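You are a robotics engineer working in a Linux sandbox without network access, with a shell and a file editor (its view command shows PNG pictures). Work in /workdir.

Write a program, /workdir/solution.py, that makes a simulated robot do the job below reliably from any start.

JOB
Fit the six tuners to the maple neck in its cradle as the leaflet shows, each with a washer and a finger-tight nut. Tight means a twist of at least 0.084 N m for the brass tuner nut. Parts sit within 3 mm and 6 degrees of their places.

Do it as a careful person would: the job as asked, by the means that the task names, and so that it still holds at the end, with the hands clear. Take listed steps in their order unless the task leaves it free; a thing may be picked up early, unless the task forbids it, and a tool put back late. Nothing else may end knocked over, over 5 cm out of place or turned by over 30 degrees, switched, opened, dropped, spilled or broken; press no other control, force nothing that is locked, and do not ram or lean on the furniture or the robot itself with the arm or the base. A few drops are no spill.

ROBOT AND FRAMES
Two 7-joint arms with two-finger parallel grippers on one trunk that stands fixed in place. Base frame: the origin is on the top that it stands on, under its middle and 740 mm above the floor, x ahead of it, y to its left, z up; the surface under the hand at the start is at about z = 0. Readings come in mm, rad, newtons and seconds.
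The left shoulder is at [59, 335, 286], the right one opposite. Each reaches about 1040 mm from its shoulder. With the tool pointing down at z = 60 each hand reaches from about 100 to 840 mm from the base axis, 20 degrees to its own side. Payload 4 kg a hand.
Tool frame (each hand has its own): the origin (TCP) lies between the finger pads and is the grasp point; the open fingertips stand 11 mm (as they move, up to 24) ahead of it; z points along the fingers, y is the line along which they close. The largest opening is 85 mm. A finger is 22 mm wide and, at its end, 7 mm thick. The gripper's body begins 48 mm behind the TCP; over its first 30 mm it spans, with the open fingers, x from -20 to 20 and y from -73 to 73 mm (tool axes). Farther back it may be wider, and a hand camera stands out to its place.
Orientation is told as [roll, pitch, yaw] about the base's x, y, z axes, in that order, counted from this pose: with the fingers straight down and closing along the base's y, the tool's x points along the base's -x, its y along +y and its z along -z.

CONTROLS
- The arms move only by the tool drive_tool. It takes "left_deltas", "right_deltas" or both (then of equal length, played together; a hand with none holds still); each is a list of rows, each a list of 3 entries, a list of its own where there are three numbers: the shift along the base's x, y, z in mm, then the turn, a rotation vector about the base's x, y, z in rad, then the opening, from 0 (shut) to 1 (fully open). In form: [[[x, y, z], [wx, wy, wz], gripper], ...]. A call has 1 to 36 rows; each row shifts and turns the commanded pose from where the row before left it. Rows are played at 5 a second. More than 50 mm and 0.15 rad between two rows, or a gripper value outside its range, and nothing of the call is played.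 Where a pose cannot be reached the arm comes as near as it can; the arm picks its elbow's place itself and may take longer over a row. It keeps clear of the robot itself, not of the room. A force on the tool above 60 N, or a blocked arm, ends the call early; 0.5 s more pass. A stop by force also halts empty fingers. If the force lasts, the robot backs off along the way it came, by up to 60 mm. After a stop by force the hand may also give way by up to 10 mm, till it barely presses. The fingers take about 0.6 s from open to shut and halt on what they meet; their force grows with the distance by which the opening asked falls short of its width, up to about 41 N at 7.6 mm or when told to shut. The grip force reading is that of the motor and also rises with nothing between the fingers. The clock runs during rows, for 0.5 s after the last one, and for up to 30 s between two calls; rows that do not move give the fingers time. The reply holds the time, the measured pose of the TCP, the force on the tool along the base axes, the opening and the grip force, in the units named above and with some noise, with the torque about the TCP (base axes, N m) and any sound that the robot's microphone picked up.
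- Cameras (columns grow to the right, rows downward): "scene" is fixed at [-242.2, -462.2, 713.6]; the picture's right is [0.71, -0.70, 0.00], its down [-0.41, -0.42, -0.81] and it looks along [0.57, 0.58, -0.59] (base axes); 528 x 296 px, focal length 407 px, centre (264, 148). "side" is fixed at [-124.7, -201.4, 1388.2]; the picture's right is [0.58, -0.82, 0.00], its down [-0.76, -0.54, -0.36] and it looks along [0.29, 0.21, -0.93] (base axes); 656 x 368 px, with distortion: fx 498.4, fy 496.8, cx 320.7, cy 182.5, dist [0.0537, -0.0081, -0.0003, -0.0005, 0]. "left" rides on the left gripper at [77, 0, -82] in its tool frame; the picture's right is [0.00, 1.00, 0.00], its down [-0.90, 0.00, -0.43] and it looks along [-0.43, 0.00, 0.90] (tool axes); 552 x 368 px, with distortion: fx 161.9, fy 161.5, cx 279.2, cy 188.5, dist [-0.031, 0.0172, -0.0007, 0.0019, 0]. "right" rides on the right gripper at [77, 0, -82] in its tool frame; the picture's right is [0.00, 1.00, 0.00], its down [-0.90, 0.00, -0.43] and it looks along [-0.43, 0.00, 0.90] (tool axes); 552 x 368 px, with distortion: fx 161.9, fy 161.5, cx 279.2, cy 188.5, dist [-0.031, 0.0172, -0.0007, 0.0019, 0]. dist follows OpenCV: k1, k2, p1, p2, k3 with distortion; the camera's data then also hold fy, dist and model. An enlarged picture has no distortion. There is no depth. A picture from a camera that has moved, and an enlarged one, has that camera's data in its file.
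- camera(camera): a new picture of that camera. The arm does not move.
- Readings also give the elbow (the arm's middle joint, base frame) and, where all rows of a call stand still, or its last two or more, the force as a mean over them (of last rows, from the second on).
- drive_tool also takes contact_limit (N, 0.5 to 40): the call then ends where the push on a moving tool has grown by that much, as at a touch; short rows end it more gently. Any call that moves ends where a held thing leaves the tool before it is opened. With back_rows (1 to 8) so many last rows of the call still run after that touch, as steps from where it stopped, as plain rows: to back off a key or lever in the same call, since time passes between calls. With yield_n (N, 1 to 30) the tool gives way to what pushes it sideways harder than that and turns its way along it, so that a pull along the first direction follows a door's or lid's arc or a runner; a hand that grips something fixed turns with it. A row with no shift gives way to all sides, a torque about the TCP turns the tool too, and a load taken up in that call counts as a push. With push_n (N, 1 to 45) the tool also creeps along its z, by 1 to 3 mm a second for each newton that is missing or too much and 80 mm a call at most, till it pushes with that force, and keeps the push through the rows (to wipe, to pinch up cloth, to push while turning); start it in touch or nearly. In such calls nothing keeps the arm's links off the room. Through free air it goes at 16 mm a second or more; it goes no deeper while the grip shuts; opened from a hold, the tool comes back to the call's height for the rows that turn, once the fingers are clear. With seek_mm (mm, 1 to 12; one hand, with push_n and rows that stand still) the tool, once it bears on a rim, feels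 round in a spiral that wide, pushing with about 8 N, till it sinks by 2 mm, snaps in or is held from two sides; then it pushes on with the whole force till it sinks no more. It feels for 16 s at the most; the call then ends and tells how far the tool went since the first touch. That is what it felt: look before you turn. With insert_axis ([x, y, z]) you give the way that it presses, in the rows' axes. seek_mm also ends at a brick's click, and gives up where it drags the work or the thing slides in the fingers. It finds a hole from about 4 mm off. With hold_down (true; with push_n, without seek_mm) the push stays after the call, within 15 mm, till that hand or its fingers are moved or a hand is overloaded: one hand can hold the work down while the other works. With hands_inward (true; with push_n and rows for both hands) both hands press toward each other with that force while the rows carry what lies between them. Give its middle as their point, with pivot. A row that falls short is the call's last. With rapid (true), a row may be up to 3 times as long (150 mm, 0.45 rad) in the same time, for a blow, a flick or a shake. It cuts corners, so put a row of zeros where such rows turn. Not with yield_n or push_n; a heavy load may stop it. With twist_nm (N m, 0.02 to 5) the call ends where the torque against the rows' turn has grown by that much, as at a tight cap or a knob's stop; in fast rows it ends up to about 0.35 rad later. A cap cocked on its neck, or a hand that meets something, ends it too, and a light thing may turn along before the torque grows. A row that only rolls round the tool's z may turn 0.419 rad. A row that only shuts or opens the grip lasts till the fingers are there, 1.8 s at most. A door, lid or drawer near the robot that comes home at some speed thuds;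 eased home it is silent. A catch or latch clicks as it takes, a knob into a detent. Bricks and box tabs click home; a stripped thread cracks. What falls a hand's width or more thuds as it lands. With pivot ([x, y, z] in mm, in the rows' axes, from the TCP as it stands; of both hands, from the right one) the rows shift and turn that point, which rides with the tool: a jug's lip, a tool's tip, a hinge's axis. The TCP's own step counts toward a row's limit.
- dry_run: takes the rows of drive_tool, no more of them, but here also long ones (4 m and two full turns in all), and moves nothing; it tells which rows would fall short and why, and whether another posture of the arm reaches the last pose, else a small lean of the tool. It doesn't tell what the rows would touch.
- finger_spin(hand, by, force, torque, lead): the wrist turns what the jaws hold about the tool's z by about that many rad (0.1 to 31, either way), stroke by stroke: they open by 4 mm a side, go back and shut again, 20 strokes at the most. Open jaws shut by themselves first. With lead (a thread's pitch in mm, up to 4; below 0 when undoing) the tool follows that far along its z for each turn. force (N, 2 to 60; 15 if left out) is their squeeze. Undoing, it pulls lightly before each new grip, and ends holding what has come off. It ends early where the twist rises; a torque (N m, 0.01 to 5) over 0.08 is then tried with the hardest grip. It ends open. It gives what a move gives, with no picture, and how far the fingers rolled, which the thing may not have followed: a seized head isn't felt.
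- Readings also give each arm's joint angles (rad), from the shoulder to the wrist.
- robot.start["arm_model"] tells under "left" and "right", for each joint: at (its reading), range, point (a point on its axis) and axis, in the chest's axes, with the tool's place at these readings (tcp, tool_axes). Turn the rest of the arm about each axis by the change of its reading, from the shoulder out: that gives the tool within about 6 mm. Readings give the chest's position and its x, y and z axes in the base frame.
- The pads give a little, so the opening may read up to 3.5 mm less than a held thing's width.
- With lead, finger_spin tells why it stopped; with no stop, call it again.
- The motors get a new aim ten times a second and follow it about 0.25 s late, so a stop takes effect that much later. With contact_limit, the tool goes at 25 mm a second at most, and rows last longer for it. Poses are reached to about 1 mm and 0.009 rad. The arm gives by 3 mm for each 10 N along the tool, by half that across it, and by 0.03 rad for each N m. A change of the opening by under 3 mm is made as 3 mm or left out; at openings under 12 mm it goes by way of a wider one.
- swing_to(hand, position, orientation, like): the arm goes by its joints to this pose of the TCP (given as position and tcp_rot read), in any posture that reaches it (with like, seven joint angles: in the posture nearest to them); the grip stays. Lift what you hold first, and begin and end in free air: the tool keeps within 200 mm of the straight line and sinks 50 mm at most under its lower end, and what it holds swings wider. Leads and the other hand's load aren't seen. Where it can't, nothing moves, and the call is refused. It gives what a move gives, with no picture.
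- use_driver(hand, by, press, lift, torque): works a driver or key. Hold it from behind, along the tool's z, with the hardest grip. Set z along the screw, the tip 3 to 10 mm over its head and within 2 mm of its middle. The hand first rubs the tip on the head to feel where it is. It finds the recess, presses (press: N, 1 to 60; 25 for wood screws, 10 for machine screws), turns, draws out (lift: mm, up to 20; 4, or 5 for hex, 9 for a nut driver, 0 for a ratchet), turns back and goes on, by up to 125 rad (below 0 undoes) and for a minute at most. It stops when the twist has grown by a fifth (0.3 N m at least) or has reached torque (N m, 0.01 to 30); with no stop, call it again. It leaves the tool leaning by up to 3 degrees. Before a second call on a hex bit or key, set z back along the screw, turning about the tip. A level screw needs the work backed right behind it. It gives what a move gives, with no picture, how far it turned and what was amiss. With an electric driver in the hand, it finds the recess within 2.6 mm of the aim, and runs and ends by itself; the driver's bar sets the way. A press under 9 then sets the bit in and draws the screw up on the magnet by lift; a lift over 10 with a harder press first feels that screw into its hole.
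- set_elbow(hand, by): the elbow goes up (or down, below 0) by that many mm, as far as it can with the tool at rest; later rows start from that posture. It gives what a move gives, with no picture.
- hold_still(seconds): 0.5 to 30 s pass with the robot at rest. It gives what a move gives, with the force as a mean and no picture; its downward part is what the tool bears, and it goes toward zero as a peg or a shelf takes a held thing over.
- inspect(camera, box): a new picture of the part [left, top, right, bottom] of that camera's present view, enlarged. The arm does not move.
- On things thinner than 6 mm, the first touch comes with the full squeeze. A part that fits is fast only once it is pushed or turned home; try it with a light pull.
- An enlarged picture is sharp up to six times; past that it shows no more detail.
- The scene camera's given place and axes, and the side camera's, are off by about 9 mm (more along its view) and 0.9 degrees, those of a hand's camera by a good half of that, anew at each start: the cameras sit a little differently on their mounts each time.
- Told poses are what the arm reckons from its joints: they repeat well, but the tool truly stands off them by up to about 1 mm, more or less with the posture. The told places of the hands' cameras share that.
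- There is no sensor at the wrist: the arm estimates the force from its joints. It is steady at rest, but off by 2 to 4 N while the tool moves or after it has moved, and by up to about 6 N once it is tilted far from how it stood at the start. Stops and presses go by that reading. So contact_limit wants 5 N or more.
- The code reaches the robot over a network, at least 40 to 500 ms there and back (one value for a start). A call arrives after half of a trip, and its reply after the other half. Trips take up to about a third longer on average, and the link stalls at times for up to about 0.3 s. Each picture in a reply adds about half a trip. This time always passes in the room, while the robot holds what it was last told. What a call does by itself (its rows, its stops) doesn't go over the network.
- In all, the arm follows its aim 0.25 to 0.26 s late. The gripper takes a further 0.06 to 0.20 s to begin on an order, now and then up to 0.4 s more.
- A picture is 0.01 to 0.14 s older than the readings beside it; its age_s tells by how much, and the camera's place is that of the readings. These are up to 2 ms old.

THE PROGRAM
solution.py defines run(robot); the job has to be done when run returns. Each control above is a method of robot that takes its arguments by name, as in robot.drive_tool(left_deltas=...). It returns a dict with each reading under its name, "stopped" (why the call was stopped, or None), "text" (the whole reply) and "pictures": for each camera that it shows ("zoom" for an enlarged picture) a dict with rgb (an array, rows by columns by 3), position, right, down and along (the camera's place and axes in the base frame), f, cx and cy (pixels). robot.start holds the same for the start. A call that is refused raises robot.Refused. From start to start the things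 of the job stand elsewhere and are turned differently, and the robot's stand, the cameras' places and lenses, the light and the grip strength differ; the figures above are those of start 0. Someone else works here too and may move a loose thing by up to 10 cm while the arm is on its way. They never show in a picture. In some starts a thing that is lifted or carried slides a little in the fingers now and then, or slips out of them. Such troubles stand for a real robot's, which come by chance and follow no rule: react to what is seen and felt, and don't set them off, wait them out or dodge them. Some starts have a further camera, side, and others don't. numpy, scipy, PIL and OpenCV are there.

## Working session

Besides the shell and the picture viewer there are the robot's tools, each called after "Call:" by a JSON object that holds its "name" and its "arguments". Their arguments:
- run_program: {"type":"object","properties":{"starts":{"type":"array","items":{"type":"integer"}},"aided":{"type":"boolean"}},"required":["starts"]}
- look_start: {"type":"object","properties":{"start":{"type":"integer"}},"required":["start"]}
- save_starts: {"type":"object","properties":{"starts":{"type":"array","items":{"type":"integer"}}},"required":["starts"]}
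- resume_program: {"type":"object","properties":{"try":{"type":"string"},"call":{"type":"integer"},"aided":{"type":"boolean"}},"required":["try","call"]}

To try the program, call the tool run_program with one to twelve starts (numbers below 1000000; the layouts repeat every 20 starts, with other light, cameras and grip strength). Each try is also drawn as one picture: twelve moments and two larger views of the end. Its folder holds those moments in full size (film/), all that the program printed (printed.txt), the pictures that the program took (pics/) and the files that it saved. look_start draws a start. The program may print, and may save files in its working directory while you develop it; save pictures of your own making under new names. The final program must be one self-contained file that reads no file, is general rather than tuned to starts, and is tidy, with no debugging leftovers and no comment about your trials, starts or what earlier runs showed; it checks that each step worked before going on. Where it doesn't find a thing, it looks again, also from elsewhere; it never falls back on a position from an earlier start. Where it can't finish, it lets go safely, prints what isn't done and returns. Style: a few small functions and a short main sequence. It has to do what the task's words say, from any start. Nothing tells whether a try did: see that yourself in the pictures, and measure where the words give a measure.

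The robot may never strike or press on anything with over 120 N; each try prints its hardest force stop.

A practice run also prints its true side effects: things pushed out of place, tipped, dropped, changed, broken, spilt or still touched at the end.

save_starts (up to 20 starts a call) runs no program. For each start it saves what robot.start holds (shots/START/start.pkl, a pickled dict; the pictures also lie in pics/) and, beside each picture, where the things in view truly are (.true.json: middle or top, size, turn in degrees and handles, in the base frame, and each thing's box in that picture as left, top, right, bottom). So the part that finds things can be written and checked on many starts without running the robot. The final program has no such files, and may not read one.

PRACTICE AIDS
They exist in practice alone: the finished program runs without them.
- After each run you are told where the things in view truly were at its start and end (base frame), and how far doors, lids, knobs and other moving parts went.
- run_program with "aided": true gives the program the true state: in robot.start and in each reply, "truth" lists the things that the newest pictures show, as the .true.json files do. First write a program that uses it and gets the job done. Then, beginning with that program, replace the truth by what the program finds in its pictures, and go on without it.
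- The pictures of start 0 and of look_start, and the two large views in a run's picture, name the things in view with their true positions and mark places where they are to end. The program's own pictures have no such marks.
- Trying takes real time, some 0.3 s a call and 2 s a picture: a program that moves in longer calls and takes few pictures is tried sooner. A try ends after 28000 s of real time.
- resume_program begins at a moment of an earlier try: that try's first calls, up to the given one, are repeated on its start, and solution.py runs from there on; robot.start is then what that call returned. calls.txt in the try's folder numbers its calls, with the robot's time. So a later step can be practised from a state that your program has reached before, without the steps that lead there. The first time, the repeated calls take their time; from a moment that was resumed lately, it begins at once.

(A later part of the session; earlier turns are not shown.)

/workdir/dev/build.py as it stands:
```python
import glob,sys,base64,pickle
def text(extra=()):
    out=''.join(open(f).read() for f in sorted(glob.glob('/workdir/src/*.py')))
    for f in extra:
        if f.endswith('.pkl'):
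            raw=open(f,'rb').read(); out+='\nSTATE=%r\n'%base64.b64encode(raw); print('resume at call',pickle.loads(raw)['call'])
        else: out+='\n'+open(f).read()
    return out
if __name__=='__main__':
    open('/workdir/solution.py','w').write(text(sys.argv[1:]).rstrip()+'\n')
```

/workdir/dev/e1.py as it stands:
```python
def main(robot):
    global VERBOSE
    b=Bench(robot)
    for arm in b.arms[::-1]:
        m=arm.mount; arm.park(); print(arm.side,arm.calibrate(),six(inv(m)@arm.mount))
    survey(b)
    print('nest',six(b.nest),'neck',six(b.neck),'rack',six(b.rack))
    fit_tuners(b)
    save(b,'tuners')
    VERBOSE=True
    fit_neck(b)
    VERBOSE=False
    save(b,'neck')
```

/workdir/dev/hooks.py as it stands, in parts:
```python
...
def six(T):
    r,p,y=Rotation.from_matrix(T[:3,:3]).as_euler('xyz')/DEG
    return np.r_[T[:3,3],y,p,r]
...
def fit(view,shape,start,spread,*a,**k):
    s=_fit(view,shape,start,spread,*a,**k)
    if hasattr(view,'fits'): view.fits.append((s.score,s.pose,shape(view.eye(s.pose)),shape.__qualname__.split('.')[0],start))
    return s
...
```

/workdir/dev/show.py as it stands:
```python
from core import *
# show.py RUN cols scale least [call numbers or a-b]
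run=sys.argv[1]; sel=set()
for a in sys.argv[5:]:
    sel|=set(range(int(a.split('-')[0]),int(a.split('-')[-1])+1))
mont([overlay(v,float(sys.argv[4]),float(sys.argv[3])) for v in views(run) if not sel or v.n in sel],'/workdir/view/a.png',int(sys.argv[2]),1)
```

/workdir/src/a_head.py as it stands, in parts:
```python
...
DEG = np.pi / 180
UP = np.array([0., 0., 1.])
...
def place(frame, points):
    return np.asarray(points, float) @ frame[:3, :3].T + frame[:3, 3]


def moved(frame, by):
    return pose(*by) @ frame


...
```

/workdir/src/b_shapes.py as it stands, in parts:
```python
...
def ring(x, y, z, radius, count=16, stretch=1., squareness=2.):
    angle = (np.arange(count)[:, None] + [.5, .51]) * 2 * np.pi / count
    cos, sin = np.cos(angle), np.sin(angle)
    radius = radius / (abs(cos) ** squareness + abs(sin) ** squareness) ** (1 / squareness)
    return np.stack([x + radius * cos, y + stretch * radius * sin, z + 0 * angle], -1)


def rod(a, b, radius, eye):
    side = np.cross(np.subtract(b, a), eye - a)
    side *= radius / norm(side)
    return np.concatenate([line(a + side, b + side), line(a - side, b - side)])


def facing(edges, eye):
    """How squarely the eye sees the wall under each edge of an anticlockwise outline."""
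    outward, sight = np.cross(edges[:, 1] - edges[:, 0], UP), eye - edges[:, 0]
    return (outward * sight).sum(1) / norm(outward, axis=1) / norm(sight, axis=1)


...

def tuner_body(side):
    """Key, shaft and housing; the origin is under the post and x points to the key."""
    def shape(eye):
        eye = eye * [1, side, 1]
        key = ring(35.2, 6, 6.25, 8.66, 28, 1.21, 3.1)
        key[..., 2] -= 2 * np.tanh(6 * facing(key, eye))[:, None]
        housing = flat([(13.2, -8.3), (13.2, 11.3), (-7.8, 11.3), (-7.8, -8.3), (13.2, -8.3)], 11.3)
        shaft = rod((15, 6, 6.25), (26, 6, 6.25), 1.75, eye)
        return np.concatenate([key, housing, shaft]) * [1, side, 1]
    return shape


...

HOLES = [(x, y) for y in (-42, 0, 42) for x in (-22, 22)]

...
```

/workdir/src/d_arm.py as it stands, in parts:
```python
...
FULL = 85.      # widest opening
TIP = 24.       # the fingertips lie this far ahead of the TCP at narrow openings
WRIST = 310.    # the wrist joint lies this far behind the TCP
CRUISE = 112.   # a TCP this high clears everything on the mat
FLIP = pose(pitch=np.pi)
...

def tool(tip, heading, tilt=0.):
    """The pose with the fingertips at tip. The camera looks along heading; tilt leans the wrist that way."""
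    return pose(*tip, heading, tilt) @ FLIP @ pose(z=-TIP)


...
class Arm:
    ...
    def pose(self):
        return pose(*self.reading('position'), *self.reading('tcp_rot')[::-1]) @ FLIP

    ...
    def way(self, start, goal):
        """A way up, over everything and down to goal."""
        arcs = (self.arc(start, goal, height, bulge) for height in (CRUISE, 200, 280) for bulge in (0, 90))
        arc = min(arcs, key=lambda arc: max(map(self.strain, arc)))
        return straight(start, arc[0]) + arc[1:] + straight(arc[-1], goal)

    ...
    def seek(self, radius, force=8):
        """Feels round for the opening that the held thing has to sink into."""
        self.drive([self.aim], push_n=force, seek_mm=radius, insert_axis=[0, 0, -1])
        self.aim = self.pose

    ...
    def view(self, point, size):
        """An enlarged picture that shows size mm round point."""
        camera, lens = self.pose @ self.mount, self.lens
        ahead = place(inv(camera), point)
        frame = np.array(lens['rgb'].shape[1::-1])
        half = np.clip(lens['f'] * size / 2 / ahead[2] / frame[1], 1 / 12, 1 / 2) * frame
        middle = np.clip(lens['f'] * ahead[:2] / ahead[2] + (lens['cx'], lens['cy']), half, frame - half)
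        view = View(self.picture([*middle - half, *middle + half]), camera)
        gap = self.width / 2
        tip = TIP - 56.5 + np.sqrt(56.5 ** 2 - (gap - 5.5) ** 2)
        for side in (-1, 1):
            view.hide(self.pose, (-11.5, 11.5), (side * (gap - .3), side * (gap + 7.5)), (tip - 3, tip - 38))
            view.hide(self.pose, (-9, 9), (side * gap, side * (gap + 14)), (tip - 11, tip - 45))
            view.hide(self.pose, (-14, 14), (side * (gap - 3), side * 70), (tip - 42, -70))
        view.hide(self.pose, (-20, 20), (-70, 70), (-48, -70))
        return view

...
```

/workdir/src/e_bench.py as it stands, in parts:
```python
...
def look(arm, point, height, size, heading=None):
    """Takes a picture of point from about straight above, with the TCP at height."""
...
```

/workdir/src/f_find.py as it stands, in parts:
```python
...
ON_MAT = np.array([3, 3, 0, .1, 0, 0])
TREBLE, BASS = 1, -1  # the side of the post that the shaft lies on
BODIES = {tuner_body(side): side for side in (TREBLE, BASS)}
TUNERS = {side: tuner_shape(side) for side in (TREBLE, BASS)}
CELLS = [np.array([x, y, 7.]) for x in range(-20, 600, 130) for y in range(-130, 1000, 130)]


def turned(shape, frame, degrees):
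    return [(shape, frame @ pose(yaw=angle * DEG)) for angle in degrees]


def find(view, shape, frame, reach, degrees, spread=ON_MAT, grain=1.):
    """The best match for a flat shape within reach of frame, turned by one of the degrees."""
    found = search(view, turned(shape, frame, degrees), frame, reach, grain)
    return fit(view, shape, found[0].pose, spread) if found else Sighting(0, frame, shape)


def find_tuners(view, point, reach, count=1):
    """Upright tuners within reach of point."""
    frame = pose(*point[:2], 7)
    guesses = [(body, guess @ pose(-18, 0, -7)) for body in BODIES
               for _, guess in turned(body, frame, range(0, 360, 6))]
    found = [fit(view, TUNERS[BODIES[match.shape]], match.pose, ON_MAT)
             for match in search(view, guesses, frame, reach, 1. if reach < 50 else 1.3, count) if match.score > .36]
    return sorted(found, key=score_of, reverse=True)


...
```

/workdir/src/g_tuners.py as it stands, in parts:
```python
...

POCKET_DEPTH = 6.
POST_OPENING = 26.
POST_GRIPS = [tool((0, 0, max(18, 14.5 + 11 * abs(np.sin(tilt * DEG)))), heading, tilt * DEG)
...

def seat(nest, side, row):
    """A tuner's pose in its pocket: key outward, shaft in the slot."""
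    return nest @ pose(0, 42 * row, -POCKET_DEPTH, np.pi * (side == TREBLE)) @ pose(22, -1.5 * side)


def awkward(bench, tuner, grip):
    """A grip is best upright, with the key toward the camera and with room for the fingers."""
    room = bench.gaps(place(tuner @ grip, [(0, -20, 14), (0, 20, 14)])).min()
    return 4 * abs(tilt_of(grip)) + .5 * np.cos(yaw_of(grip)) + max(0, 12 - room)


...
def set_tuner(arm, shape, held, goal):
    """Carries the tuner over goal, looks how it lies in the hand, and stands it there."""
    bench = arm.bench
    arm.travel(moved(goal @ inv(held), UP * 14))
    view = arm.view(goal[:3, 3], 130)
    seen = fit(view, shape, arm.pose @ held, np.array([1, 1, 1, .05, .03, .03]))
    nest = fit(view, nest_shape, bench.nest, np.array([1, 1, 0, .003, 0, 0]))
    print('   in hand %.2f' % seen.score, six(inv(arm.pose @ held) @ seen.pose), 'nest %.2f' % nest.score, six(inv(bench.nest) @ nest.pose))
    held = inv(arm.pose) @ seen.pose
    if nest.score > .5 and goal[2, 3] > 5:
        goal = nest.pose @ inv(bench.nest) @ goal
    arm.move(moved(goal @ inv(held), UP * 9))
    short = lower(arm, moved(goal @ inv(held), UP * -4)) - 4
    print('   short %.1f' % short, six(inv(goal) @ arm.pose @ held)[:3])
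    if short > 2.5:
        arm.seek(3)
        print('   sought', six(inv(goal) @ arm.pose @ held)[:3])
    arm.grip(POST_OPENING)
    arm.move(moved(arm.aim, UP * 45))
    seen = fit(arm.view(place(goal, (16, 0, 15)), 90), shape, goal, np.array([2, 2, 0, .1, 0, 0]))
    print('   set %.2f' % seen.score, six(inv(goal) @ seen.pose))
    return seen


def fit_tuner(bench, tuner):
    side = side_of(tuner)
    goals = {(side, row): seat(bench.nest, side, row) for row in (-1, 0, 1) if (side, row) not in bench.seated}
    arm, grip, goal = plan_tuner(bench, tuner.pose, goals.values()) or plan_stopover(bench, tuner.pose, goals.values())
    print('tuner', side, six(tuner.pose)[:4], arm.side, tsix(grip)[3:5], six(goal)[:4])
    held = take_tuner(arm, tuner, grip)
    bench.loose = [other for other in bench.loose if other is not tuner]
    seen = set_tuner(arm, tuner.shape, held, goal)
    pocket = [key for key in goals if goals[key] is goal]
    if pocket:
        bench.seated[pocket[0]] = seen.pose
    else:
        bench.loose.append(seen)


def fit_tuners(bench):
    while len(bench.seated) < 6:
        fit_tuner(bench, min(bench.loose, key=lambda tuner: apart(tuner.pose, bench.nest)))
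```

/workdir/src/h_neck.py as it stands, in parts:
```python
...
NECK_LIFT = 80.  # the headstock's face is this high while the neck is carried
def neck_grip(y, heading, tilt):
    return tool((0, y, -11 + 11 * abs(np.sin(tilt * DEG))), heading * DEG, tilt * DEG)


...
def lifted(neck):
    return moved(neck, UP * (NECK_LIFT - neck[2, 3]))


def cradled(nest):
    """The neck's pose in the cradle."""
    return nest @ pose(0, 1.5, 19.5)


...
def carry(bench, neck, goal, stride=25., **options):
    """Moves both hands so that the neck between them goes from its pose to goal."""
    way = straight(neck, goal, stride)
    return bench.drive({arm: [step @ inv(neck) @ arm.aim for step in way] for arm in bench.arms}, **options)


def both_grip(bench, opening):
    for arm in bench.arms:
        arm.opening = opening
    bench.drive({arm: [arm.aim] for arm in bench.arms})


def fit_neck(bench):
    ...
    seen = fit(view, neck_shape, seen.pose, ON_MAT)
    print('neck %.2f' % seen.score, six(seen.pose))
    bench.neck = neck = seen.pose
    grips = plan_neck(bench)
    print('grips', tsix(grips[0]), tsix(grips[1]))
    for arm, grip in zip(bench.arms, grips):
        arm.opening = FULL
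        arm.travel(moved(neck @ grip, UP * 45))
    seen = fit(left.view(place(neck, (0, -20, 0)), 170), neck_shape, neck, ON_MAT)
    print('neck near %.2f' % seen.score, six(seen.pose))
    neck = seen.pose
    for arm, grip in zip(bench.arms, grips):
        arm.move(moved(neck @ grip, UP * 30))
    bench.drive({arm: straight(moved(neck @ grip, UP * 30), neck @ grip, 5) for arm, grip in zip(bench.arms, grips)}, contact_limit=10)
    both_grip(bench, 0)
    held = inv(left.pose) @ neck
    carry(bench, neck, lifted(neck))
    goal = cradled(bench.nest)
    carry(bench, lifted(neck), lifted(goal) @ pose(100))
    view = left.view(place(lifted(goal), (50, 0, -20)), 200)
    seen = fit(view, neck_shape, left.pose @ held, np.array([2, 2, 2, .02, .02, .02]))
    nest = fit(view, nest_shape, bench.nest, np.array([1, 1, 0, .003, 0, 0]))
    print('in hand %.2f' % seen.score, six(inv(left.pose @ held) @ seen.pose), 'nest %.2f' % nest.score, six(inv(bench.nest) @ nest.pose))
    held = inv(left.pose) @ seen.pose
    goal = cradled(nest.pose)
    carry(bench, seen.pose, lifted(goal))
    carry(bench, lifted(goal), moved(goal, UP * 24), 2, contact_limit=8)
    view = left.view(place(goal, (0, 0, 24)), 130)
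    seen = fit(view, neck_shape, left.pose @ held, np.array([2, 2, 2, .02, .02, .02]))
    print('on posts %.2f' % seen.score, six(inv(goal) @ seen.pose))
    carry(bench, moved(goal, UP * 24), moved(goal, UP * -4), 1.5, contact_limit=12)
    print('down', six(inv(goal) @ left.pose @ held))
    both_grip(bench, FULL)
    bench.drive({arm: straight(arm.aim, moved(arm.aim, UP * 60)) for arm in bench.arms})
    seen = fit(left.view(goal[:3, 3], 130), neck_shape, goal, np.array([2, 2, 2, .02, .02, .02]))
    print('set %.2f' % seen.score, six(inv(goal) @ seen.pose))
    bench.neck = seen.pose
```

Call:
{"name": "run_program", "arguments": {"starts": [0,17], "aided": true}}

```text
start 0: the program ran to its end; ended at 360 s after 166 calls; force stops 0; side effects: none; picture: runs/010_start0/film.png
truly, at the start (base frame, mm): fretted maple neck middle [415.0, 75.0, 15.0], turned -89.0 degrees; bass side tuner middle [321.0, 302.0, 22.0], turned -135.0 degrees; tuner washer middle [296.0, 123.0, 21.0], turned -93.0 degrees; bass side tuner middle [321.0, 428.0, 22.0], turned -177.0 degrees; tuner washer middle [294.0, 83.0, 21.0], turned -93.0 degrees; bass side tuner middle [175.0, 526.0, 22.0], turned -33.0 degrees; tuner washer middle [292.0, 43.0, 21.0], turned -93.0 degrees; treble side tuner middle [291.0, 615.0, 22.0], turned -121.0 degrees; tuner washer middle [290.0, 3.0, 21.0], turned -93.0 degrees; treble side tuner middle [264.0, 557.0, 22.0], turned -76.0 degrees; tuner washer middle [288.0, -37.0, 21.0], turned -93.0 degrees; treble side tuner middle [129.0, 399.0, 22.0], turned -150.0 degrees; tuner washer middle [286.0, -77.0, 21.0], turned -93.0 degrees; brass tuner nut middle [338.0, 121.0, 23.0], turned -93.0 degrees; brass tuner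 nut middle [336.0, 81.0, 23.0], turned -93.0 degrees; brass tuner nut middle [334.0, 41.0, 23.0], turned -93.0 degrees
truly, at the end (base frame, mm): fretted maple neck middle [206.0, 68.0, 40.0], turned -90.0 degrees; bass side tuner middle [246.0, 252.0, 36.0], turned -89.0 degrees; tuner washer middle [296.0, 123.0, 21.0], turned -93.0 degrees; bass side tuner middle [246.0, 294.0, 36.0], turned -90.0 degrees; tuner washer middle [294.0, 83.0, 21.0], turned -93.0 degrees; bass side tuner middle [246.0, 335.0, 36.0], turned -91.0 degrees; tuner washer middle [292.0, 43.0, 21.0], turned -93.0 degrees; treble side tuner middle [168.0, 294.0, 36.0], turned -90.0 degrees; tuner washer middle [290.0, 3.0, 21.0], turned -93.0 degrees; treble side tuner middle [168.0, 336.0, 36.0], turned -90.0 degrees; tuner washer middle [288.0, -37.0, 21.0], turned -93.0 degrees; treble side tuner middle [167.0, 252.0, 36.0], turned -90.0 degrees; tuner washer middle [286.0, -77.0, 21.0], turned -93.0 degrees; brass tuner nut middle [338.0, 121.0, 23.0], turned -93.0 degrees; brass tuner nut middle [336.0, 81.0, 23.0], turned -93.0 degrees; brass tuner nut middle [334.0, 41.0, 23.0], turned -93.0 degrees
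 drive_tool {'left_deltas': 3, 'right_deltas': 3} t 348.1 ('l', [413.8, 187.5, 95.5], [-0.007, 0.349, -1.562], 'F', [0.1, -0.7, -3.0], 'T', [-0.16, 0.19, 0.14], 'w', 43.7, 40.8) ('r', [417.8, -95.0, 93.3], [0.004, 0.002, 1.585], 'F', [-0.6, 0.2, -3.9], 'T', [0.2, 0.0, -0.06], 'w', 52.2, 39.7) []
#157 drive_tool {'left_deltas': 5, 'right_deltas': 5} t 349.9 ('l', [308.3, 176.6, 96.0], [-0.005, 0.347, -1.573], 'F', [1.0, -0.2, -3.2], 'T', [0.09, 0.67, 0.26], 'w', 43.7, 40.6) ('r', [308.9, -106.1, 92.6], [0.002, -0.003, 1.573], 'F', [0.7, -1.0, -3.1], 'T', [0.29, -0.19, 0.17], 'w', 52.2, 40.4) []
in hand 0.48 [ 0.64 -0.78  1.21 -0.04  0.13  0.31] nest 0.31 [-0.25  0.24  0.   -0.09  0.    0.  ]
#159 drive_tool {'left_deltas': 5, 'right_deltas': 5} t 351.9 ('l', [206.4, 176.9, 94.6], [0.0, 0.346, -1.569], 'F', [-0.9, -1.4, -2.2], 'T', [0.32, -0.07, -0.03], 'w', 43.7, 41.0) ('r', [207.3, -105.6, 93.8], [0.0, -0.002, 1.571], 'F', [1.1, 0.1, -3.0], 'T', [0.44, 0.26, -0.17], 'w', 52.2, 40.7) []
#160 drive_tool {'left_deltas': 9, 'right_deltas': 9, 'contact_limit': 8} t 353.9 ('l', [206.4, 176.9, 87.3], [0.002, 0.347, -1.569], 'F', [-1.9, -1.8, 0.6], 'T', [-0.1, -0.8, 0.09], 'w', 43.7, 40.7) ('r', [206.6, -105.7, 84.3], [-0.002, 0.004, 1.569], 'F', [0.1, 0.9, -2.1], 'T', [0.15, 0.64, 0.42], 'w', 52.2, 40.7) ['stopped in row 6 (left hand): contact']
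on posts 0.44 [-0.37  0.05 34.62  0.03 -0.24  0.79]
#162 drive_tool {'left_deltas': 19, 'right_deltas': 19, 'contact_limit': 12} t 356.2 ('l', [206.3, 176.9, 84.2], [0.003, 0.347, -1.566], 'F', [-1.9, -1.8, -0.8], 'T', [0.1, 0.38, -0.1], 'w', 43.7, 40.6) ('r', [206.4, -105.6, 77.5], [0.005, 0.0, 1.567], 'F', [0.7, -0.1, -4.1], 'T', [0.26, -0.35, -0.25], 'w', 52.2, 40.4) ['stopped in row 6 (left hand): contact']
down [-1.01  0.07 30.51  0.31 -0.3   0.31]
#163 drive_tool {'left_deltas': 1, 'right_deltas': 1} t 357.5 ('l', [207.2, 176.6, 84.0], [0.0, 0.34, -1.569], 'F', [0.1, -0.9, 1.7], 'T', [-0.04, 0.0, 0.19], 'w', 85.1, 0.1) ('r', [206.3, -105.5, 77.5], [-0.002, 0.007, 1.567], 'F', [-0.3, -0.2, -0.8], 'T', [0.31, 0.3, 0.03], 'w', 85.1, 0.1) []
#164 drive_tool {'left_deltas': 2, 'right_deltas': 2} t 358.6 ('l', [206.5, 177.4, 145.0], [0.0, 0.339, -1.569], 'F', [0.3, 0.2, 0.4], 'T', [-0.15, 0.1, 0.05], 'w', 85.1, 0.2) ('r', [206.3, -106.1, 137.6], [-0.003, 0.003, 1.569], 'F', [-0.8, -1.4, -1.9], 'T', [0.41, -0.01, 0.0], 'w', 85.1, 0.1) []
set 0.22 [ 0.16  0.42  0.38 -0.47 -0.12 -0.77]
saved neck call 166
real 157 calls 166

start 17: the program ran to its end; ended at 279 s after 149 calls; force stops 0; side effects: none; picture: runs/010_start17/film.png
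truly, at the start (base frame, mm): fretted maple neck middle [417.0, 298.0, 15.0], turned -90.0 degrees; bass side tuner middle [297.0, 463.0, 22.0], turned -67.0 degrees; tuner washer middle [288.0, 364.0, 21.0], turned -86.0 degrees; bass side tuner middle [305.0, 645.0, 22.0], turned -68.0 degrees; tuner washer middle [290.0, 325.0, 21.0], turned -86.0 degrees; bass side tuner middle [194.0, 759.0, 22.0], turned 104.0 degrees; tuner washer middle [293.0, 285.0, 21.0], turned -86.0 degrees; treble side tuner middle [63.0, 588.0, 22.0], turned 118.0 degrees; tuner washer middle [295.0, 245.0, 21.0], turned -86.0 degrees; treble side tuner middle [278.0, 766.0, 22.0], turned 83.0 degrees; tuner washer middle [298.0, 205.0, 21.0], turned -86.0 degrees; treble side tuner middle [343.0, 901.0, 22.0], turned -64.0 degrees; tuner washer middle [300.0, 165.0, 21.0], turned -86.0 degrees; brass tuner nut middle [329.0, 367.0, 23.0], turned -86.0 degrees; brass tuner nut middle [332.0, 327.0, 23.0], turned -86.0 degrees; brass tuner nut middle [335.0, 287.0, 23.0], turned -86.0 degrees
truly, at the end (base frame, mm): fretted maple neck middle [269.0, 315.0, 36.0], turned -103.0 degrees; bass side tuner middle [245.0, 502.0, 37.0], turned -90.0 degrees; tuner washer middle [288.0, 365.0, 21.0], turned -86.0 degrees; bass side tuner middle [246.0, 543.0, 36.0], turned -90.0 degrees; tuner washer middle [290.0, 325.0, 21.0], turned -86.0 degrees; bass side tuner middle [246.0, 585.0, 36.0], turned -90.0 degrees; tuner washer middle [293.0, 285.0, 21.0], turned -86.0 degrees; treble side tuner middle [168.0, 544.0, 36.0], turned -90.0 degrees; tuner washer middle [295.0, 245.0, 21.0], turned -86.0 degrees; treble side tuner middle [168.0, 586.0, 36.0], turned -90.0 degrees; tuner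 washer middle [298.0, 205.0, 21.0], turned -86.0 degrees; treble side tuner middle [167.0, 501.0, 36.0], turned -89.0 degrees; tuner washer middle [300.0, 165.0, 21.0], turned -86.0 degrees; brass tuner nut middle [329.0, 367.0, 23.0], turned -86.0 degrees; brass tuner nut middle [332.0, 327.0, 23.0], turned -86.0 degrees; brass tuner nut middle [335.0, 287.0, 23.0], turned -86.0 degrees
53.3, 26.8) []
#139 drive_tool {'left_deltas': 3, 'right_deltas': 3} t 261.8 ('l', [417.2, 505.8, 82.7], [0.002, 0.0, -1.569], 'F', [-0.2, -1.5, -1.4], 'T', [0.26, -0.01, -0.11], 'w', 0.0, 21.6) ('r', [417.3, 87.2, 82.9], [-0.005, -0.005, 1.58], 'F', [-0.1, 0.4, -2.1], 'T', [0.01, -0.2, -0.04], 'w', 53.3, 26.6) ['stopped in row 3 (left hand): the held thing left the tool']
#140 drive_tool {'left_deltas': 5, 'right_deltas': 5} t 263.6 ('l', [307.2, 526.1, 82.7], [0.004, 0.0, -1.569], 'F', [0.6, -0.8, 0.9], 'T', [0.13, 0.11, 0.01], 'w', 0.0, 21.4) ('r', [308.9, 107.7, 82.8], [-0.004, -0.004, 1.581], 'F', [1.7, -0.5, -2.0], 'T', [0.15, -0.06, -0.49], 'w', 53.3, 26.8) []
in hand 0.09 [-0.05  0.1   1.65 -0.81  0.13  0.16] nest 0.71 [-1.37  0.    0.    0.03  0.    0.  ]
#142 drive_tool {'left_deltas': 5, 'right_deltas': 5} t 266.2 ('l', [209.0, 527.0, 101.3], [0.005, 0.0, -1.551], 'F', [0.6, -0.4, 0.2], 'T', [-0.08, 0.08, 0.06], 'w', 0.0, 21.3) ('r', [217.2, 108.0, 102.0], [-0.016, 0.0, 1.552], 'F', [5.2, -1.3, -2.1], 'T', [0.03, -0.21, -1.54], 'w', 58.9, 26.6) []
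#143 drive_tool {'left_deltas': 9, 'right_deltas': 9, 'contact_limit': 8} t 268.8 ('l', [208.5, 526.7, 84.7], [0.004, -0.002, -1.551], 'F', [0.7, -0.2, 0.8], 'T', [0.0, 0.1, 0.19], 'w', 0.0, 21.9) ('r', [217.1, 107.0, 85.7], [-0.014, -0.002, 1.555], 'F', [4.7, -0.8, -0.1], 'T', [-0.13, -0.12, -1.35], 'w', 59.2, 27.0) []
on posts 0.11 [ 1.22 -0.18 23.26  0.43  0.72 -0.53]
#145 drive_tool {'left_deltas': 19, 'right_deltas': 19, 'contact_limit': 12} t 273.7 ('l', [208.5, 527.7, 57.0], [0.005, -0.002, -1.551], 'F', [0.7, 0.1, 0.4], 'T', [-0.18, 0.06, 0.19], 'w', 0.0, 21.8) ('r', [217.2, 107.1, 59.2], [-0.016, -0.012, 1.559], 'F', [3.0, -4.3, 2.4], 'T', [0.4, -0.4, -1.16], 'w', 59.2, 27.1) []
down [ 0.39 -0.01 -3.83  0.22  0.13 -0.07]
#146 drive_tool {'left_deltas': 1, 'right_deltas': 1} t 276.3 ('l', [208.6, 527.6, 56.0], [0.005, 0.0, -1.551], 'F', [0.7, 0.1, 0.3], 'T', [-0.24, 0.01, 0.12], 'w', 85.2, 0.1) ('r', [217.8, 107.4, 58.8], [-0.016, -0.011, 1.555], 'F', [-0.4, 0.2, 0.6], 'T', [-0.19, -0.19, -0.07], 'w', 85.2, 0.1) []
#147 drive_tool {'left_deltas': 2, 'right_deltas': 2} t 277.4 ('l', [208.5, 527.3, 116.2], [0.007, 0.0, -1.551], 'F', [-0.3, -0.1, -1.3], 'T', [-0.07, 0.06, -0.08], 'w', 85.2, 0.0) ('r', [214.3, 109.0, 117.7], [-0.009, -0.005, 1.59], 'F', [0.3, -1.7, 1.5], 'T', [0.19, 0.0, 0.11], 'w', 85.2, 0.1) []
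set 0.22 [-0.41  0.91  2.84 -0.4   0.55 -0.29]
saved neck call 149
real 117 calls 149
```

```bash
cd /workdir; for s in 0 17; do grep -v "^#1[3-9][0-9] dr" runs/010_start$s/printed.txt | cut -c1-170 | tail -n +4 | head -34; done; grep "^#13[5-8]" runs/010_start17/printed.txt | cut -c1-330; python3 dev/show.py 010_start0 2 1.2 0.1 151-166
```

```text
tuner -1 [313.04 317.7    0.   -45.36] right [180.  -0.] [229.06 252.12  14.     0.18]
   in hand 0.74 [ 0.22 -0.62  0.27  1.21 -0.42 -0.93] nest 0.37 [-0.43  0.68  0.   -0.06  0.    0.  ]
   short 5.9 [0.03 0.21 5.87]
#59 drive_tool {'right_deltas': 1, 'push_n': 8, 'seek_mm': 3, 'insert_axis': [0, 0, -1]} t 151.0 ('r', [228.4, 255.1, 55.9], [-0.021, 0.007, 3.135], 'F', [1.5, 0.1, -0.3]
   sought [0.16 3.24 0.18]
   set 0.64 [-0.28  2.09  0.    0.57  0.    0.  ]
tuner 1 [141.24 381.95   0.   119.49] left [-135.   32.] [ 185.06  251.98   14.   -179.82]
   in hand 0.69 [-0.07 -0.84  0.07  0.42 -0.35 -0.49] nest 0.28 [-0.71  2.88  0.   -0.01  0.    0.  ]
   short 5.7 [-0.24 -0.36  5.67]
#78 drive_tool {'left_deltas': 1, 'push_n': 8, 'seek_mm': 3, 'insert_axis': [0, 0, -1]} t 212.3 ('l', [192.9, 263.7, 55.6], [-0.013, 0.562, 0.773], 'F', [-0.5, 0.5, 3.9],
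   sought [ 0.84 -3.25  0.17]
   set 0.53 [ 0.66 -2.1   0.   -0.38  0.    0.  ]
tuner -1 [325.13 445.94   0.   -88.1 ] left [180. -15.] [228.93 294.12  14.     0.18]
   in hand 0.65 [ 0.34 -0.16 -0.64  5.18 -2.   -0.91] nest 0.67 [ 0.9   2.7   0.   -0.07  0.    0.  ]
   short -0.0 [-0.03  0.45 -0.01]
   set 0.55 [-0.81  0.47  0.   -0.03  0.    0.  ]
tuner -1 [163.05 513.34   0.    57.01] left [180. -15.] [228.8  336.12  14.     0.18]
   in hand 0.65 [ 0.62 -0.07 -0.22  0.29 -1.84 -0.21] nest 0.39 [0.76 1.87 0.   0.   0.   0.  ]
   short 5.5 [0.2  1.03 5.47]
#106 drive_tool {'left_deltas': 1, 'push_n': 8, 'seek_mm': 3, 'insert_axis': [0, 0, -1]} t 257.6 ('l', [235.9, 337.4, 56.3], [-0.023, -0.311, -3.124], 'F', [-0.3, 2.7, 2.
   sought [0.54 2.05 1.15]
   set 0.52 [ 0.62  2.63  0.   -0.22  0.    0.  ]
#110 dry ['stopped', 'text', 'left hand would fall short', 'truth', 'pictures'] left hand would fall short: row 8, 9, 10, 11, 12, 13, 14, 15, 16, 17, 18, 19, 20, 21, 22, 
#111 dry ['stopped', 'text', 'left hand would fall short', 'truth', 'pictures'] left hand would fall short: row 9, 10, 11, 12, 13, 14, 15, 16, 17, 18, 19, 20, 21, 22, 23,
#112 dry ['stopped', 'text', 'left hand would fall short', 'truth', 'pictures'] left hand would fall short: row 8, 9, 10, 11, 12, 13, 14, 15, 16, 17, 18, 19, 20, 21, 22, 
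tuner 1 [ 280.65  565.2     0.   -165.28] left [-120.   32.] [ 184.8   335.98   14.   -179.82]
   in hand 0.72 [-0.   -0.15  0.63  0.07  0.11 -0.52] nest 0.62 [-0.15  2.53  0.   -0.08  0.    0.  ]
   short 1.0 [-0.7  -0.6   1.07]
   set 0.55 [-0.52 -0.34  0.   -0.18  0.    0.  ]
#126 dry ['stopped', 'text', 'left hand would fall short', 'truth', 'pictures'] left hand would fall short: row 10, 11, 12, 13, 14, 15, 16, 17, 18, 19 (row 10: joint 7 at
tuner 1 [309.05 609.6    0.   149.18] left [120.  27.] [ 184.93  293.98   14.   -179.82]
   in hand 0.65 [-0.27  0.81 -0.46 -0.65 -0.4  -0.21] nest 0.38 [-0.23  1.54  0.   -0.17  0.    0.  ]
   short 5.6 [0.48 0.54 5.56]
   sought [ 0.67 -3.42  0.6 ]
tuner -1 [280.13 460.05  -0.    21.03] left [180.  -0.] [229.76 505.32  14.     0.01]
   in hand 0.72 [ 0.05  0.36 -0.34 -0.39 -1.51  0.23] nest 0.68 [-1.04 -0.92  0.   -0.02  0.    0.  ]
   short -0.5 [ 0.2   0.17 -0.53]
   set 0.69 [ 0.44 -0.06  0.    0.47  0.    0.  ]
tuner -1 [287.94 641.31  -0.    21.13] left [180.  -0.] [229.75 547.32  14.     0.01]
   in hand 0.75 [ 0.04 -0.24 -0.65  0.09 -1.44 -0.47] nest 0.76 [-0.78 -0.91  0.   -0.03  0.    0.  ]
   short -0.3 [-0.42 -0.17 -0.33]
   set 0.71 [-0.11 -0.18  0.    0.04  0.    0.  ]
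tuner 1 [ 49.63 576.04   0.    28.99] left [180.  -0.] [ 185.75  547.31   14.   -179.99]
   in hand 0.69 [ 0.02  0.55 -0.1  -0.51 -0.97  0.53] nest 0.75 [-1.23 -0.47  0.   -0.03  0.    0.  ]
   short 4.6 [-0.41 -0.16  4.62]
#81 drive_tool {'left_deltas': 1, 'push_n': 8, 'seek_mm': 3, 'insert_axis': [0, 0, -1]} t 159.9 ('l', [183.3, 546.9, 55.7], [0.017, -0.023, 0.005], 'F', [-0.4, -1.2, 1.0]
   sought [-0.31 -0.22 -0.48]
   set 0.58 [-0.33 -0.46  0.    0.46  0.    0.  ]
tuner -1 [ 212.58  758.04    0.   -166.45] left [180.  -0.] [229.74 589.32  14.     0.01]
   in hand 0.76 [ 0.01  0.83 -0.45 -1.17 -1.41  0.98] nest 0.60 [-0.8  -0.78  0.    0.04  0.    0.  ]
   short -0.4 [-0.42  0.17 -0.35]
   set 0.66 [-0.01 -0.21  0.    0.81  0.    0.  ]
tuner 1 [261.02 763.19   0.    -6.47] left [180.  -0.] [ 185.74  589.31   14.   -179.99]
   in hand 0.71 [-0.29  0.27  0.2   0.17  1.18  0.36] nest 0.59 [-1.43 -0.95  0.   -0.06  0.    0.  ]
   short 2.0 [ 0.01 -0.44  2.03]
   set 0.61 [-0.23 -0.72  0.    0.17  0.    0.  ]
tuner 1 [ 357.34  910.56   -0.   -155.15] left [180.   9.] [ 185.76  505.31   14.   -179.99]
   in hand 0.68 [ 1.   -1.03 -0.11  1.   -0.81 -1.41] nest 0.55 [-1.34  0.16  0.    0.02  0.    0.  ]
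   short 3.1 [-0.25  0.01  3.08]
#124 drive_tool {'left_deltas': 1, 'push_n': 8, 'seek_mm': 3, 'insert_axis': [0, 0, -1]} t 230.0 ('l', [193.0, 504.2, 59.2], [-0.009, 0.141, -0.014], 'F', [-0.7, -0.7, 1.
   sought [-4.05  0.55  3.9 ]
   set 0.60 [0.19 0.17 0.   1.13 0.   0.  ]
saved tuners call 128
#129 drive_tool {'left_deltas': 12} t 237.4 ('l', [494.3, 385.4, 199.6], [0.0, 0.0, -0.262], 'F', [-0.2, 0.3, -0.5], 'T', [-0.16, -0.01, 0.1], 'w', 26.4, 0.0) []
neck 0.85 [416.48 527.86  14.5   -0.07   0.     0.  ]
grips [ -0. -21.  13. -90.  -0.   0.] [  -0. -440.   13.   90.   -0.    0.]
neck near 0.71 [417.17 527.52  14.5    0.03   0.     0.  ]
in hand 0.09 [-0.05  0.1   1.65 -0.81  0.13  0.16] nest 0.71 [-1.37  0.    0.    0.03  0.    0.  ]
#135 drive_tool {'left_deltas': 1} t 254.9 ('l', [417.2, 506.7, 57.1], [0.0, -0.002, -1.574], 'F', [-0.5, -1.2, -1.0], 'T', [0.01, -0.17, 0.23], 'w', 85.2, 0.1) []
#136 drive_tool {'right_deltas': 1} t 255.8 ('r', [417.1, 87.7, 57.8], [-0.003, -0.003, 1.576], 'F', [0.7, 0.7, 1.3], 'T', [-0.29, 0.11, 0.15], 'w', 85.2, 0.1) []
#137 drive_tool {'left_deltas': 7, 'right_deltas': 7, 'contact_limit': 10} t 258.0 ('l', [416.9, 506.5, 27.4], [0.0, -0.002, -1.574], 'F', [-1.4, -1.1, -0.8], 'T', [0.07, -0.2, 0.24], 'w', 85.2, 0.1) ('r', [417.4, 87.0, 27.9], [-0.003, -0.002, 1.576], 'F', [0.7, -0.9, 2.0], 'T', [-0.1, -0.07, 0.09], 'w', 85.2, 0.0) []
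#138 drive_tool {'left_deltas': 1, 'right_deltas': 1} t 260.5 ('l', [418.5, 507.9, 37.4], [0.005, 0.002, -1.569], 'F', [-5.0, -1.2, 21.3], 'T', [0.07, 0.01, 0.01], 'w', 0.0, 16.4) ('r', [418.1, 87.0, 28.0], [-0.002, -0.002, 1.569], 'F', [2.7, -1.9, 2.7], 'T', [-0.3, 0.64, -0.25], 'w', 53.3, 26.8) []
```

View /workdir/view/a.png

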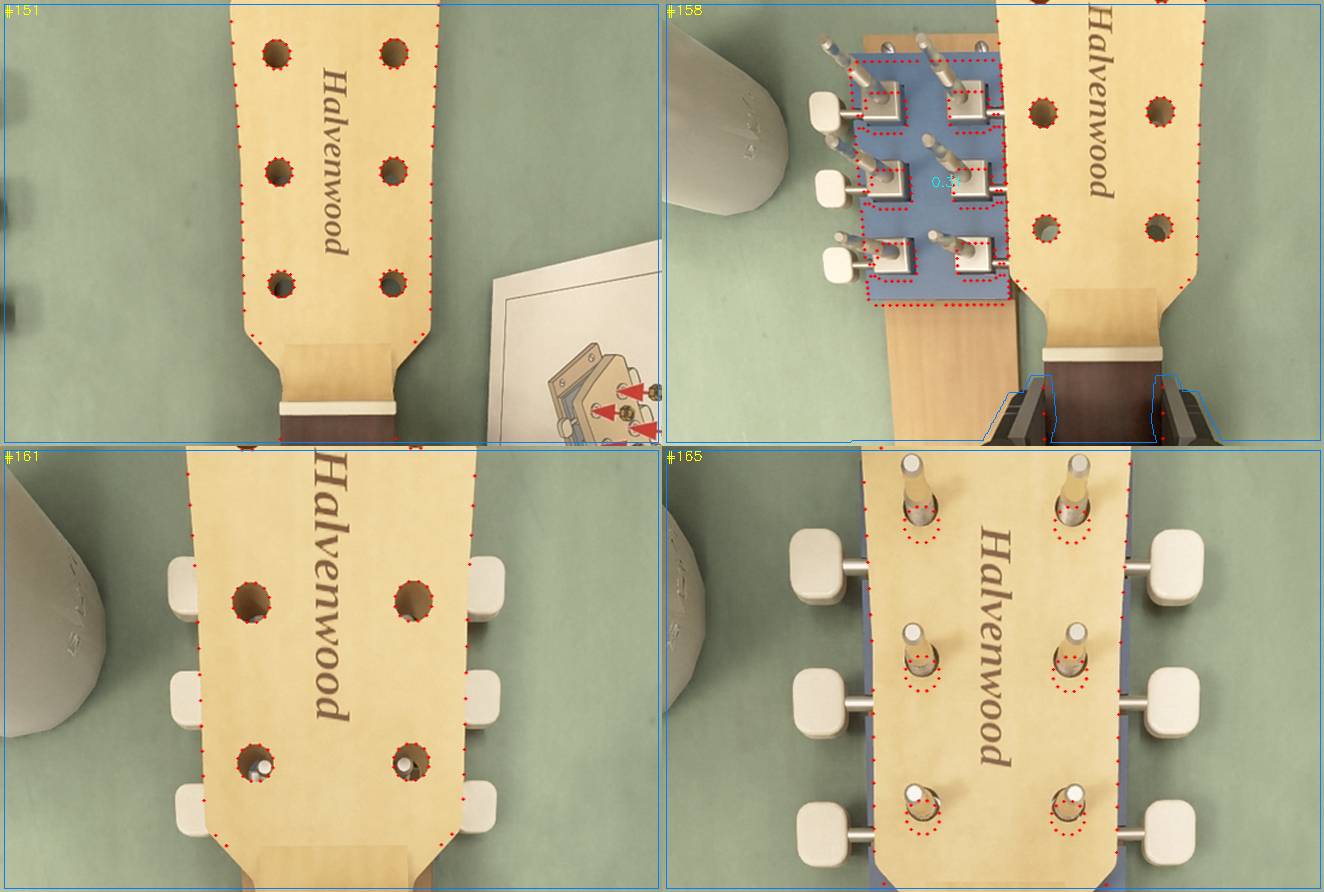

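```bash
cd /workdir; grep -A0 "seek_mm" runs/010_start17/printed.txt runs/010_start0/printed.txt | sed 's/.*\(\[".*\|\['"'"'[a-z].*\)/\1/' | cut -c1-330
python3 - <<'E'
p='src/d_arm.py'; s=open(p).read()
s=s.replace('''def tool(tip, heading, tilt=0.):
    """The pose with the fingertips at tip. The camera looks along heading; tilt leans the wrist that way."""
    return pose(*tip, heading, tilt) @ FLIP @ pose(z=-TIP)
''','''def fingertips(width):
    """How far the fingertips lie ahead of the TCP."""
    return np.sqrt(56.5 ** 2 - (width / 2 - 5.5) ** 2) - 32.5


def tool(tip, heading, tilt=0., width=11.):
    """The pose with the fingertips at tip. The camera looks along heading; tilt leans the wrist that way."""
    return pose(*tip, heading, tilt) @ FLIP @ pose(z=-fingertips(width))
''')
s=s.replace('''TIP = 24.       # the fingertips lie this far ahead of the TCP at narrow openings
''','')
s=s.replace('''        gap = self.width / 2
        tip = TIP - 56.5 + np.sqrt(56.5 ** 2 - (gap - 5.5) ** 2)
''','''        gap, tip = self.width / 2, fingertips(self.width)
''')
open(p,'w').write(s)

p='src/b_shapes.py'; s=open(p).read()
s=s.replace('''def tuner_body(side):''','''def key_shape(side, eye):
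    key = ring(35.2, 6, 6.25, 8.66, 28, 1.21, 3.1)
    key[..., 2] -= 2 * np.tanh(6 * facing(key, eye * [1, side, 1]))[:, None]
    return key * [1, side, 1]


def tuner_body(side):''')
s=s.replace('''        eye = eye * [1, side, 1]
        key = ring(35.2, 6, 6.25, 8.66, 28, 1.21, 3.1)
        key[..., 2] -= 2 * np.tanh(6 * facing(key, eye))[:, None]
''','')
s=s.replace('''rod((15, 6, 6.25), (26, 6, 6.25), 1.75, eye)
        return np.concatenate([key, housing, shaft]) * [1, side, 1]''','''rod((15, 6 * side, 6.25), (26, 6 * side, 6.25), 1.75, eye)
        return np.concatenate([key_shape(side, eye), housing * [1, side, 1], shaft])''')
s=s.replace('''HOLES = [''','''TREBLE, BASS = 1, -1  # the side of the post that the shaft lies on
SEATS = {(side, row): pose(-22 * side, 1.5 + 42 * row, -6, np.pi * (side == TREBLE))
         for side in (TREBLE, BASS) for row in (-1, 0, 1)}  # the tuners' poses in the nest


def keys_shape(eye):
    """The keys of the seated tuners, in the nest's frame."""
    return np.concatenate([place(seat, key_shape(side, place(inv(seat), eye))) for (side, _), seat in SEATS.items()])


HOLES = [''')
open(p,'w').write(s)

p='src/f_find.py'; s=open(p).read()
s=s.replace("TREBLE, BASS = 1, -1  # the side of the post that the shaft lies on\n","")
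s=s.replace('''def find_tuners(''','''def refind(view, shape, frame, spread=np.array([2, 2, 0, .005, 0, 0])):
    """A closer look at a thing whose pose is about known."""
    return find(view, shape, frame, 9, [0], spread)


def find_tuners(''')
open(p,'w').write(s)

p='src/g_tuners.py'; s=open(p).read()
a=s.index('def seat('); b=s.index('def awkward')
s=s[:a]+s[b:]
s=s.replace("POCKET_DEPTH = 6.\n","")
s=s.replace("seat(bench.nest, side, row)","bench.nest @ SEATS[side, row]")
s=s.replace("fit(view, nest_shape, bench.nest, np.array([1, 1, 0, .003, 0, 0]))","refind(view, nest_shape, bench.nest)")
s=s.replace("if nest.score > .5 and","if nest.score > .4 and").replace("limit=6","limit=8").replace("arm.seek(3)","arm.seek(2)").replace("short > 2.5","short > 3.5")
s=s.replace('''def fit_tuners(bench):
''','''def fit_tuners(bench):
    bench.nest = refind(look(bench.left, bench.nest[:3, 3], 130, 170), nest_shape, bench.nest).pose
''')
open(p,'w').write(s)

p='src/h_neck.py'; s=open(p).read()
s=s.replace('''    return tool((0, y, -11 + 11 * abs(np.sin(tilt * DEG))), heading * DEG, tilt * DEG)''','''    width, depth = (74, 11) if y > -90 else (48, 6)
    return tool((0, y, 11 * abs(np.sin(tilt * DEG)) - depth), heading * DEG, tilt * DEG, width)''')
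a=s.index("    goal = cradled(bench.nest)\n    carry"); b=s.index("    both_grip(bench, FULL)")
s=s[:a]+'''    goal = cradled(bench.nest)
    carry(bench, lifted(neck), lifted(goal))
    for height, stop in ((NECK_LIFT - goal[2, 3], 20), (20, -4)):
        view = left.view(place(goal, (0, 0, height)), 150)
        seen = refind(view, head_shape, left.pose @ held, np.array([2, 2, 2, .01, .01, .01]))
        nest = refind(view, keys_shape, bench.nest)
        print('in hand %.2f' % seen.score, six(inv(left.pose @ held) @ seen.pose), 'keys %.2f' % nest.score, six(inv(bench.nest) @ nest.pose))
        held = inv(left.pose) @ seen.pose
        goal = cradled(nest.pose)
        carry(bench, left.aim @ held, moved(goal, UP * (height - 3)))
        carry(bench, moved(goal, UP * (height - 3)), moved(goal, UP * stop), 1.5, contact_limit=12)
        print('down', six(inv(goal) @ left.pose @ held))
'''+s[b:]
s=s.replace("seen = fit(left.view(goal[:3, 3], 130), neck_shape, goal,","seen = refind(left.view(goal[:3, 3], 130), head_shape, goal,")
s=s.replace("seen = fit(left.view(place(neck, (0, -20, 0)), 170), neck_shape, neck, ON_MAT)","seen = refind(left.view(place(neck, (0, -20, 0)), 170), head_shape, neck)")
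open(p,'w').write(s)
E
sed -i 's/    VERBOSE=True/    VERBOSE=False/' dev/e1.py; python3 dev/build.py dev/hooks.py dev/e1.py; grep -n TIP src/*.py
```

```text
['the left tool went since the first touch: [-0.1, -0.4, -4.9]', 'stopped in row 1 (left hand): it sank and bears again, or is held from two sides']
--
['the left tool went since the first touch: [4.7, -1.3, 1.2]', 'stopped in row 1 (left hand): it sank and bears again, or is held from two sides']
--
['the right tool went since the first touch: [-0.6, 2.2, -5.3]', 'stopped in row 1 (right hand): it sank and bears again, or is held from two sides']
--
['the left tool went since the first touch: [-1.2, 2.9, -5.3]', 'stopped in row 1 (left hand): it sank and bears again, or is held from two sides']
--
['the left tool went since the first touch: [0.7, 0.6, -4.1]', 'stopped in row 1 (left hand): it sank and bears again, or is held from two sides']
--
['the left tool went since the first touch: [-0.3, 3.7, -5.1]', 'stopped in row 1 (left hand): it sank and bears again, or is held from two sides']
```

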